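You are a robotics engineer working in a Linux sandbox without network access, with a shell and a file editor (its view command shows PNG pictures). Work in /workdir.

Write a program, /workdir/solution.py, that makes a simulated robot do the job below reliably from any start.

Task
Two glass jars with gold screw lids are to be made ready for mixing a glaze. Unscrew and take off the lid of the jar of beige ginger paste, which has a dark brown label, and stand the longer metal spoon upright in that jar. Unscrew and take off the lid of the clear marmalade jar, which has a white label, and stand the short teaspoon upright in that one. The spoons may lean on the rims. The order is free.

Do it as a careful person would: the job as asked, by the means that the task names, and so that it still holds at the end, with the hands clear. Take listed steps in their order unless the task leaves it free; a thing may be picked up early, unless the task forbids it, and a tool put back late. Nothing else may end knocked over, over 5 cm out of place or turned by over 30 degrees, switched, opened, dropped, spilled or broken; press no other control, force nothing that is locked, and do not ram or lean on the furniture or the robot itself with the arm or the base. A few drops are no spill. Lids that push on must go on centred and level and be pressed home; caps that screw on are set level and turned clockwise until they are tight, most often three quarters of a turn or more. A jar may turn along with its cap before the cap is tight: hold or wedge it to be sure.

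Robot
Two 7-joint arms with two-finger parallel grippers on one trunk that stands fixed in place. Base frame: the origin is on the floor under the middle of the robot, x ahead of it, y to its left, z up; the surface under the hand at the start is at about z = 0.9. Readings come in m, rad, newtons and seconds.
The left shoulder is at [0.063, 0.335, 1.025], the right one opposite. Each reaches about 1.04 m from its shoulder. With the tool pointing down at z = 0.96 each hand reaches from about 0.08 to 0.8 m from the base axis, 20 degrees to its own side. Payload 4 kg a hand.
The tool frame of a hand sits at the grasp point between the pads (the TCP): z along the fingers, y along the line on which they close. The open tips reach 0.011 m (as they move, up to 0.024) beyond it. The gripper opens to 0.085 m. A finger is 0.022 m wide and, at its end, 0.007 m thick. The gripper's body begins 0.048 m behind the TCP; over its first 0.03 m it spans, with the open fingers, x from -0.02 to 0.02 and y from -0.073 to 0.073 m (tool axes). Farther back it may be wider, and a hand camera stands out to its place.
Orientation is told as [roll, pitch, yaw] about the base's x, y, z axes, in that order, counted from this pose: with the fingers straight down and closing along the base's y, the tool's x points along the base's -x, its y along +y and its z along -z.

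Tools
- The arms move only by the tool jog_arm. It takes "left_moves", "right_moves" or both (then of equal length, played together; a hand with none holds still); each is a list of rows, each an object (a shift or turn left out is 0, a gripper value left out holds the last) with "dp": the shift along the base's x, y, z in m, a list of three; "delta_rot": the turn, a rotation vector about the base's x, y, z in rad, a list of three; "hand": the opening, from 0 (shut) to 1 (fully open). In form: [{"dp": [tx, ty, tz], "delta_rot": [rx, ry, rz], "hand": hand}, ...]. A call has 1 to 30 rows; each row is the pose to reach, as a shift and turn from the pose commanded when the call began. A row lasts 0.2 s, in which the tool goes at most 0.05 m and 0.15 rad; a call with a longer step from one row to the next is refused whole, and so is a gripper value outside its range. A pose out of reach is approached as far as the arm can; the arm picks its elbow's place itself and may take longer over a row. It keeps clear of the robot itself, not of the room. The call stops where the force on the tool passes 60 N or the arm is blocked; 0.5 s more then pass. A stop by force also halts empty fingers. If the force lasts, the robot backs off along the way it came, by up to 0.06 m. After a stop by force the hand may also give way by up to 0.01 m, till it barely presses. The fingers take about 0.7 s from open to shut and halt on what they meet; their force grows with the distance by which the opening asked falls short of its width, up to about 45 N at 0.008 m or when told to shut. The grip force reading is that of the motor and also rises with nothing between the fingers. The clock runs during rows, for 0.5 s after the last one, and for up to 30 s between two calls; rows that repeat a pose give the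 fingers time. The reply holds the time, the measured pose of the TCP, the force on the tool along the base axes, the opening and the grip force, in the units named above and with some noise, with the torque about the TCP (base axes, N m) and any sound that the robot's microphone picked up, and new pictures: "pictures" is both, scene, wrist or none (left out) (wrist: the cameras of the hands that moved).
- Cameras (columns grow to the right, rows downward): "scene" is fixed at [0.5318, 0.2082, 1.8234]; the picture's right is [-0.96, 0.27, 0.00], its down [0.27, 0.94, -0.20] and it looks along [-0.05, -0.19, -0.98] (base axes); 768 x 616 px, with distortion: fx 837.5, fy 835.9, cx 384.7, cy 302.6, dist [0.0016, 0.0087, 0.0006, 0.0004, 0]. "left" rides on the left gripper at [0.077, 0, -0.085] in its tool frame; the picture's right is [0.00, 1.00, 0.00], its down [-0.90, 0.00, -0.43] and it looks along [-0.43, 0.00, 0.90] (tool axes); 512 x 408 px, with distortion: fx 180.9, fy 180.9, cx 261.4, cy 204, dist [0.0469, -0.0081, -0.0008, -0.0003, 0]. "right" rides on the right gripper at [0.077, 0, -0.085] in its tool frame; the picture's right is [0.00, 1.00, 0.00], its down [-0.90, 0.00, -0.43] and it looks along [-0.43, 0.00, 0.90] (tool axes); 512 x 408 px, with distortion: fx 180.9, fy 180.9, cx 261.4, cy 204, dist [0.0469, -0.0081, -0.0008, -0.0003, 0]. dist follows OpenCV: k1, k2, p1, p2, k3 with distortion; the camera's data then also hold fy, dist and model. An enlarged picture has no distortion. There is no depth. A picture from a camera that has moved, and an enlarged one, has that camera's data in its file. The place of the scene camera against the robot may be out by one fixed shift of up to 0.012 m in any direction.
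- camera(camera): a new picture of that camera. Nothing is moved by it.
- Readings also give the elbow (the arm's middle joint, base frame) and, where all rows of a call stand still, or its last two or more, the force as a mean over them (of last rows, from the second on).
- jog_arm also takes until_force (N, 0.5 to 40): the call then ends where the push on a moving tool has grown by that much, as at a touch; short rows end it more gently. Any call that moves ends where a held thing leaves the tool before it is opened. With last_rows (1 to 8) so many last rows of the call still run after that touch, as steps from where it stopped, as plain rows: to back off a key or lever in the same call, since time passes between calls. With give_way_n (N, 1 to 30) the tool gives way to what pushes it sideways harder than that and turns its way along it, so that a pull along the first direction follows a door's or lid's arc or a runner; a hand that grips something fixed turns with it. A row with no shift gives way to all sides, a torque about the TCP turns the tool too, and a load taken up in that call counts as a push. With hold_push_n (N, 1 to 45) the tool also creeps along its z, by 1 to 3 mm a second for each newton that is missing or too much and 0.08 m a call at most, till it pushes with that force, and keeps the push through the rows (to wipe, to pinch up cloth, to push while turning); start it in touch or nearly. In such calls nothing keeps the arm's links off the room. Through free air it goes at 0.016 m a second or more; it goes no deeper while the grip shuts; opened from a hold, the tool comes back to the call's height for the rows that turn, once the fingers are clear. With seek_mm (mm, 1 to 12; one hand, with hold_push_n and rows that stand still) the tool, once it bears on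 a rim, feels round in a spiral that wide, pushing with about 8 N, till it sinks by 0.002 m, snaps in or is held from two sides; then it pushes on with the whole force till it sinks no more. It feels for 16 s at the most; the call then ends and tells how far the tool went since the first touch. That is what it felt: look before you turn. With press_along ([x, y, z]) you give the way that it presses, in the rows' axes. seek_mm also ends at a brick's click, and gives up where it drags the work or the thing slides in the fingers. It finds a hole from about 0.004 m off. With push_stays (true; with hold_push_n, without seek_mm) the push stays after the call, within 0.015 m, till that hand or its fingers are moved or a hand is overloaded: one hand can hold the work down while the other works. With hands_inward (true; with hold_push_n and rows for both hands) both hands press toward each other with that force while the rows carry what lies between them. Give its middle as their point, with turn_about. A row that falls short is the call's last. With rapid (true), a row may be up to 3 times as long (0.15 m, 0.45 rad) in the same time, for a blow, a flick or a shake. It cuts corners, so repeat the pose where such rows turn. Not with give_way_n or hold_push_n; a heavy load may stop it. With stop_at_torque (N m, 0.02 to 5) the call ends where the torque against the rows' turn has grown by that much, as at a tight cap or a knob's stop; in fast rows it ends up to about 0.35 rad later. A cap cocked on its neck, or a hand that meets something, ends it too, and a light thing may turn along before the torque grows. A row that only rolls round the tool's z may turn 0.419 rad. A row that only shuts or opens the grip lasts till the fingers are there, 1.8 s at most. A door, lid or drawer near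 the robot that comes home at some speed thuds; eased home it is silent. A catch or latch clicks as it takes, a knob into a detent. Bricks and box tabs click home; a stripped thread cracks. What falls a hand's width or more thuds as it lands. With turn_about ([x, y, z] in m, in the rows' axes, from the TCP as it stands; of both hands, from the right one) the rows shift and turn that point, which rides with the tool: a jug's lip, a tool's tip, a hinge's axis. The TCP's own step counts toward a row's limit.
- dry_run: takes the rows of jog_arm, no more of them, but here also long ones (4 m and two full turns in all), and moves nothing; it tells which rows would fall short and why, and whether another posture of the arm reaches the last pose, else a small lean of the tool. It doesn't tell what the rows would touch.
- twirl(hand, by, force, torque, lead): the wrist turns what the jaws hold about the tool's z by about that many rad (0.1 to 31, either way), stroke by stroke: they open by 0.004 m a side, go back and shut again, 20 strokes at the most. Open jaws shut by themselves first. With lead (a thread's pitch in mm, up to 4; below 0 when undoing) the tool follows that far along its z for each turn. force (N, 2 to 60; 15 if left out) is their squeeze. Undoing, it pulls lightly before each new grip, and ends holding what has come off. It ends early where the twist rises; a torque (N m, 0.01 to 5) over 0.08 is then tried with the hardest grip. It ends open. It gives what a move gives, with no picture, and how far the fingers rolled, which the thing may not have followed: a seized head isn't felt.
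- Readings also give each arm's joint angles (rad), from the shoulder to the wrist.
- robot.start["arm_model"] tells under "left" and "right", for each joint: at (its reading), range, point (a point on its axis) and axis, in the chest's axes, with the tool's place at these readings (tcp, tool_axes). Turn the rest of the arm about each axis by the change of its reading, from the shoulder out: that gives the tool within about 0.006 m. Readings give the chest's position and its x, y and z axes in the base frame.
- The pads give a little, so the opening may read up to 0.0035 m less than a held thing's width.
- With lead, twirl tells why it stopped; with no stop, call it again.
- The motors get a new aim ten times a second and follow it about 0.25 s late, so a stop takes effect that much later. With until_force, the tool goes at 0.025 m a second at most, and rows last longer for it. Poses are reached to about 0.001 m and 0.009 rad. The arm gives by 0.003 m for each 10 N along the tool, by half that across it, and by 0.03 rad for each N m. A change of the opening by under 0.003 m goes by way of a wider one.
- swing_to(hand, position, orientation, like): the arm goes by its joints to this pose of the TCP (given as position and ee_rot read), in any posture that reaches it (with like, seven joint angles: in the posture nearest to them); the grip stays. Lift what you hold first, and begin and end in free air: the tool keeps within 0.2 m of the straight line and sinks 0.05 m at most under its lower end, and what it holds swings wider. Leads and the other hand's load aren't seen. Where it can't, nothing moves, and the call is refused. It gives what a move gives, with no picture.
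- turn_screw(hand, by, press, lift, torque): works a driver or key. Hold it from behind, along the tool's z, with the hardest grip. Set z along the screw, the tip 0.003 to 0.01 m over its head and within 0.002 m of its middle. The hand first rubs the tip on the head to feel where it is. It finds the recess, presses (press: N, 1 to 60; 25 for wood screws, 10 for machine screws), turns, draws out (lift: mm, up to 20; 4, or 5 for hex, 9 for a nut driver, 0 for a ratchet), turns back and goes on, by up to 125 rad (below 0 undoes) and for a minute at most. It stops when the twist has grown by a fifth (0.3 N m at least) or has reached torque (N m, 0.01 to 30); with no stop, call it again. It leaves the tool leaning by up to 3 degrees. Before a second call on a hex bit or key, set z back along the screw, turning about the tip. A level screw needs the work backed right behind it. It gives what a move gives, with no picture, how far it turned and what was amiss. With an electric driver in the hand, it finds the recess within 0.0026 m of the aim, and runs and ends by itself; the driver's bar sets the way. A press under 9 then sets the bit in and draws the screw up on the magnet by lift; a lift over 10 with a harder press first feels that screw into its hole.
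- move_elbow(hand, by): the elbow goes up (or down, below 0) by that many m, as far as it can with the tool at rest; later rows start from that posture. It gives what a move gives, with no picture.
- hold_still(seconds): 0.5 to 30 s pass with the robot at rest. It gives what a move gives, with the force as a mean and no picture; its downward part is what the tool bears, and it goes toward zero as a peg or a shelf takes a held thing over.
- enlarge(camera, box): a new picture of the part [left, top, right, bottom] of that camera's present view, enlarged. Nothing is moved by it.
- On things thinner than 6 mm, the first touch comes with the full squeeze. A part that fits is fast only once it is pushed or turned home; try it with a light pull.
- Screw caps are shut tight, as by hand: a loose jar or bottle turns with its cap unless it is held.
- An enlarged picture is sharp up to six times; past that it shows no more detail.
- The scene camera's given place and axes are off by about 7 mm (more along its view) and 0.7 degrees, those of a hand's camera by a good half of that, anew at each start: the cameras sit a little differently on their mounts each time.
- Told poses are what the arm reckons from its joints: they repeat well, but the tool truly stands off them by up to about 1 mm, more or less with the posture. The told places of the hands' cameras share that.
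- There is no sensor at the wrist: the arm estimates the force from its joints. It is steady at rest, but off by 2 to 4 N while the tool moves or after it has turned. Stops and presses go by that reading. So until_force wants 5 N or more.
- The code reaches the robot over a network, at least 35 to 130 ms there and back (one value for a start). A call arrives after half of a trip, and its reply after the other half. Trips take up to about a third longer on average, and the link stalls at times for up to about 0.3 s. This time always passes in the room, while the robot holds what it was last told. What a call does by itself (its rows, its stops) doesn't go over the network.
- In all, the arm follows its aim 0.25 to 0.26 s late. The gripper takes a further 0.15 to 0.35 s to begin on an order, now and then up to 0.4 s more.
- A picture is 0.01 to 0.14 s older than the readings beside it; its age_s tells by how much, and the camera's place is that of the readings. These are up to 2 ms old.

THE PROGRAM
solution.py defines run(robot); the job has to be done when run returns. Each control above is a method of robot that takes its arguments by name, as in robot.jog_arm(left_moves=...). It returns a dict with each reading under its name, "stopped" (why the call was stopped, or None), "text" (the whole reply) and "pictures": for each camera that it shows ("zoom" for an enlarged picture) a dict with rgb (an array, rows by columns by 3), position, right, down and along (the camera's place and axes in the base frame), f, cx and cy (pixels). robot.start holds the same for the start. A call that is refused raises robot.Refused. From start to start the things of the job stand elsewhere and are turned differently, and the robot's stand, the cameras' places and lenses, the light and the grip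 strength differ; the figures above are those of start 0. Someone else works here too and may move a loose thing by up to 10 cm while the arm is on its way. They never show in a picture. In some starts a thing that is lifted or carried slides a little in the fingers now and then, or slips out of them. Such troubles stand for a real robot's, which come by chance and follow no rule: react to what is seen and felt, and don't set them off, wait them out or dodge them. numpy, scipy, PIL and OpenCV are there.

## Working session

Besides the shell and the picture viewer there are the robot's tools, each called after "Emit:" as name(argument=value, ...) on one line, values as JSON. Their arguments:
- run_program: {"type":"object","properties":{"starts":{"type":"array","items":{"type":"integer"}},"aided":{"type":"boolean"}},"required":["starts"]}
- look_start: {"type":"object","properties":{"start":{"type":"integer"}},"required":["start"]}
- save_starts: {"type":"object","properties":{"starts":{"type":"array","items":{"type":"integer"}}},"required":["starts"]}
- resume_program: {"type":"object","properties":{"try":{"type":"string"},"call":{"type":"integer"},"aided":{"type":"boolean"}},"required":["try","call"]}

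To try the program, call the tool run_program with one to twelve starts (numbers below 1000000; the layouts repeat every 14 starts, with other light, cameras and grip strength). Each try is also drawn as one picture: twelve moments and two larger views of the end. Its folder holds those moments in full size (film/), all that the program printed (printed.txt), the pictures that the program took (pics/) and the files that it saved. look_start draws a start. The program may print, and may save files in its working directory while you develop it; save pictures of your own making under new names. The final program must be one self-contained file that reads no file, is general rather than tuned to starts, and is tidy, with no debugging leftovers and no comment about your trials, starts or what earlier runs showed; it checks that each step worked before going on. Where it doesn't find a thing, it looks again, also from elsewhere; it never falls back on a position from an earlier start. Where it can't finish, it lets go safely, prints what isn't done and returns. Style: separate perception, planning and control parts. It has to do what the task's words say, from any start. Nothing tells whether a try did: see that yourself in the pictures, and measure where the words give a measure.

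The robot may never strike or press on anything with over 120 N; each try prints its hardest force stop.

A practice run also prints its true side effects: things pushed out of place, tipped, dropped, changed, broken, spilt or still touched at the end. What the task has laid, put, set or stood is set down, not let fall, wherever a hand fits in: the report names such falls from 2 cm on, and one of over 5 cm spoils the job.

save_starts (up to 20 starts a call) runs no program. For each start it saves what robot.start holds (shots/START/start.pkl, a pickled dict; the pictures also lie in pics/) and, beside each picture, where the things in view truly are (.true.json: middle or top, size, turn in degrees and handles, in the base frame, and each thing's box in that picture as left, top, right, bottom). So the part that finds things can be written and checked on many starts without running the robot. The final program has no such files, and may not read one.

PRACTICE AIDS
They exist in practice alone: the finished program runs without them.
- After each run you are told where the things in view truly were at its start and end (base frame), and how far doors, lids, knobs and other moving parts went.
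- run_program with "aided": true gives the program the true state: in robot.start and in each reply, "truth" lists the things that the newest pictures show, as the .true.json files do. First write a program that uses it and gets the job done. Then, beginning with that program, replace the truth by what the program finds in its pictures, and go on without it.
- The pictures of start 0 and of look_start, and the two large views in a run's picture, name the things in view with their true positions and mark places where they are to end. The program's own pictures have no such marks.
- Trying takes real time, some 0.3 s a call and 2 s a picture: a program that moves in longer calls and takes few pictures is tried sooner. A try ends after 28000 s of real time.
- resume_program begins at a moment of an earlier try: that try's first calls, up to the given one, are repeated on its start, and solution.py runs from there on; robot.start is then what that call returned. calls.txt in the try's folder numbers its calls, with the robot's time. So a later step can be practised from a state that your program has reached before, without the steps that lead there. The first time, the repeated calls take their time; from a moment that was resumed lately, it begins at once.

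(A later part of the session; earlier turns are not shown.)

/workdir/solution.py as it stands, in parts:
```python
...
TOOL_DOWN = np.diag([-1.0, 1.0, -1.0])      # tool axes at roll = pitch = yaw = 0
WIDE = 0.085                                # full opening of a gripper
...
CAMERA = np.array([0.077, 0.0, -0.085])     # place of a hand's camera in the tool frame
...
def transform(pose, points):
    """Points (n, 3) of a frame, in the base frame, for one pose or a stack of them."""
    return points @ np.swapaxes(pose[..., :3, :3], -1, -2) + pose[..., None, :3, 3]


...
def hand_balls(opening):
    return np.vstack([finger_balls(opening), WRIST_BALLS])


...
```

View /workdir/dev/v59.png

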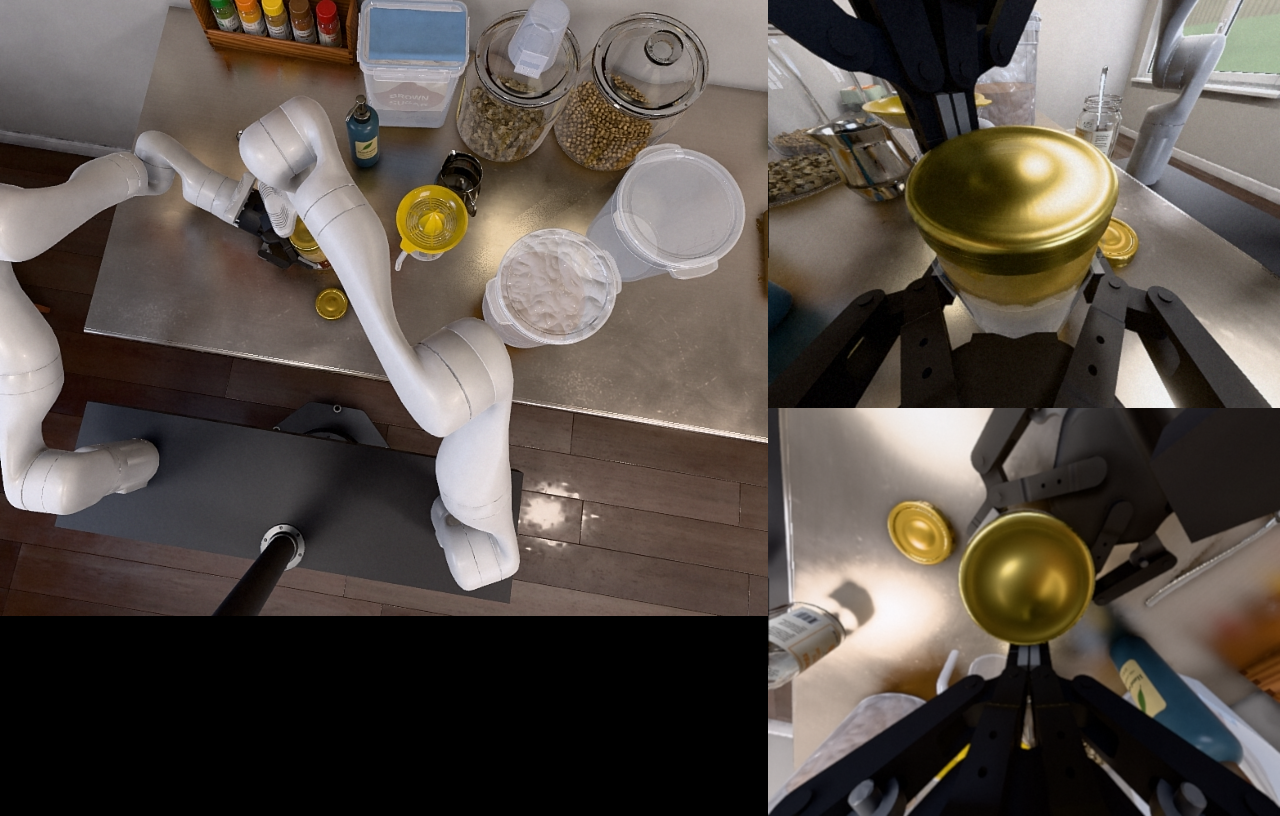

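```bash
cd /workdir; sed -n '108,137p' solution.py; cat > dev/t_cam.py <<'E'
import sys; sys.path.insert(0,'/workdir')
from solution import *
def P(p,r):
    T=np.eye(4);T[:3,3]=p;T[:3,:3]=Rotation.from_euler('xyz',r).as_matrix()@TOOL_DOWN;return T
L=P([0.5197,0.0072,0.9597],[-0.114,1.326,1.199]);R=P([0.5425,-0.0221,1.0359],[0.019,-0.087,-1.035])
hb=hand_balls(WIDE)
def rep(L,R):
    a,b=transform(L,hb[:,:3]),transform(R,hb[:,:3])
    D=cdist(a,b)-hb[:,3][:,None]-hb[:,3][None]
    i,j=np.unravel_index(D.argmin(),D.shape)
    ca,cb=transform(L,CAMERA[None])[0],transform(R,CAMERA[None])[0]
    return round(D.min(),4),hb[i].round(3),hb[j].round(3),'camcam',np.linalg.norm(ca-cb).round(3),(cb-ca).round(3)
print('seen',rep(L,R))
for yaw in np.radians(np.arange(-150,31,15)):
    print(round(np.degrees(yaw)),rep(L,P([0.52,0.008,1.032],[0,0,yaw])))
E
timeout 40 python3 dev/t_cam.py
```

```text
def tip_depth(axes, opening):
    """How far the lowest corner of the fingertips lies under the TCP of a tool with these axes."""
    x, y, z = axes[2, :3]
    return PAD_HALF_WIDTH * abs(x) + (opening / 2 + 0.007) * abs(y) - tip_reach(opening) * z


def finger_balls(opening):
    """Balls (x, y, z, radius; tool frame) that cover the fingers and the palm."""
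    tip, pad = tip_reach(opening), opening / 2
    one = [(pad + 0.004, tip - 0.009, 0.011), (pad + 0.006, tip - 0.027, 0.012),
           (pad + 0.014, tip - 0.052, 0.017), (0.6 * pad + 0.004, -0.052, 0.017),
           (0.5 * pad + 0.036, -0.062, 0.017), (0.2 * pad + 0.046, -0.085, 0.017),
           (0.017, -0.076, 0.027)]
    return np.array([(0.0, sign * y, z, r) for y, z, r in one for sign in (-1, 1)])


WRIST_BALLS = np.array(
    [(0, 0, z, 0.041) for z in (-0.125, -0.155, -0.185, -0.215)] + [(0, 0, -0.25, 0.048)]
    + [(-0.037, y, z, 0.018) for y in (-0.009, 0.009) for z in (-0.096, -0.113)]    # cable box
    + [(0.081, 0, -0.1, 0.021), (0.055, 0, -0.116, 0.012)]                          # camera
    + [(x, y, -0.151, 0.019) for x in (0.04, 0.06) for y in (-0.032, 0, 0.032)])    # sensor bar


def hand_balls(opening):
    return np.vstack([finger_balls(opening), WRIST_BALLS])


# Along a spoon from the bowl's tip, in thousandths of its length:
seen (np.float64(0.0414), array([ 0.081,  0.   , -0.1  ,  0.021]), array([ 0.081,  0.   , -0.1  ,  0.021]), 'camcam', np.float64(0.072), array([-0.035, -0.02 ,  0.059]))
-150 (np.float64(0.0153), array([ 0.081,  0.   , -0.1  ,  0.021]), array([ 0.   , -0.056, -0.042,  0.017]), 'camcam', np.float64(0.085), array([ 0.053, -0.023,  0.062]))
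-135 (np.float64(0.0297), array([ 0.081,  0.   , -0.1  ,  0.021]), array([ 0.   , -0.056, -0.042,  0.017]), 'camcam', np.float64(0.075), array([ 0.041, -0.007,  0.062]))
-120 (np.float64(0.0316), array([ 0.081,  0.   , -0.1  ,  0.021]), array([ 0.081,  0.   , -0.1  ,  0.021]), 'camcam', np.float64(0.067), array([0.025, 0.005, 0.062]))
-105 (np.float64(0.0278), array([ 0.081,  0.   , -0.1  ,  0.021]), array([ 0.081,  0.   , -0.1  ,  0.021]), 'camcam', np.float64(0.064), array([0.006, 0.013, 0.062]))
-90 (np.float64(0.0299), array([ 0.081,  0.   , -0.1  ,  0.021]), array([ 0.081,  0.   , -0.1  ,  0.021]), 'camcam', np.float64(0.065), array([-0.014,  0.015,  0.062]))
-75 (np.float64(0.0335), array([ 0.081,  0.   , -0.1  ,  0.021]), array([ 0.   ,  0.03 , -0.052,  0.017]), 'camcam', np.float64(0.072), array([-0.034,  0.013,  0.062]))
-60 (np.float64(0.0196), array([ 0.081,  0.   , -0.1  ,  0.021]), array([ 0.   ,  0.056, -0.042,  0.017]), 'camcam', np.float64(0.081), array([-0.052,  0.005,  0.062]))
-45 (np.float64(0.0053), array([ 0.081,  0.   , -0.1  ,  0.021]), array([ 0.   ,  0.056, -0.042,  0.017]), 'camcam', np.float64(0.092), array([-0.068, -0.007,  0.062]))
-30 (np.float64(-0.0076), array([ 0.081,  0.   , -0.1  ,  0.021]), array([ 0.   ,  0.056, -0.042,  0.017]), 'camcam', np.float64(0.104), array([-0.08 , -0.023,  0.062]))
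-15 (np.float64(-0.0147), array([ 0.081,  0.   , -0.1  ,  0.021]), array([ 0.   ,  0.056, -0.042,  0.017]), 'camcam', np.float64(0.116), array([-0.088, -0.042,  0.062]))
0 (np.float64(-0.0106), array([ 0.081,  0.   , -0.1  ,  0.021]), array([ 0.   ,  0.056, -0.042,  0.017]), 'camcam', np.float64(0.126), array([-0.091, -0.062,  0.062]))
15 (np.float64(0.0012), array([ 0.081,  0.   , -0.1  ,  0.021]), array([ 0.   ,  0.056, -0.042,  0.017]), 'camcam', np.float64(0.135), array([-0.088, -0.082,  0.062]))
30 (np.float64(0.0153), array([ 0.081,  0.   , -0.1  ,  0.021]), array([ 0.   ,  0.056, -0.042,  0.017]), 'camcam', np.float64(0.143), array([-0.08 , -0.1  ,  0.062]))
```

```bash
cd /workdir; cmp solution.py runs/040_start62/solution.py && echo "same as tested"; grep -n -i -E "truth|open\(['\"]|pickle|imwrite|\.save\(|debug|trial|start [0-9]|TODO|np\.load" solution.py; grep -n "^import\|^from" solution.py; grep -n "print(" solution.py; tail -5 solution.py
```

```text
same as tested
368:        trials = best + grid * steps
369:        best = trials[match(views, outlines_at, trials, steps[0]).argmax()]
416:        trials = error + span * grid
417:        error = trials[contrast(trials, reach).argmax()]
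11:import itertools
12:from contextlib import contextmanager, suppress
13:from dataclasses import dataclass, replace
15:import cv2
16:import numpy as np
17:from scipy import ndimage
18:from scipy.spatial import ConvexHull, cKDTree
19:from scipy.spatial.distance import cdist
20:from scipy.spatial.transform import Rotation
1655:            print(f"setback: {mishap}")
1713:        print(f"the {jar.name} is open")
1785:        print(f"the {spoon.name} stands in the {jar.name}")
1858:    print("not done: " + "; ".join(undone) if undone else "both jars are ready")


def run(robot):
    undone = Job(robot).do()
    print("not done: " + "; ".join(undone) if undone else "both jars are ready")
```

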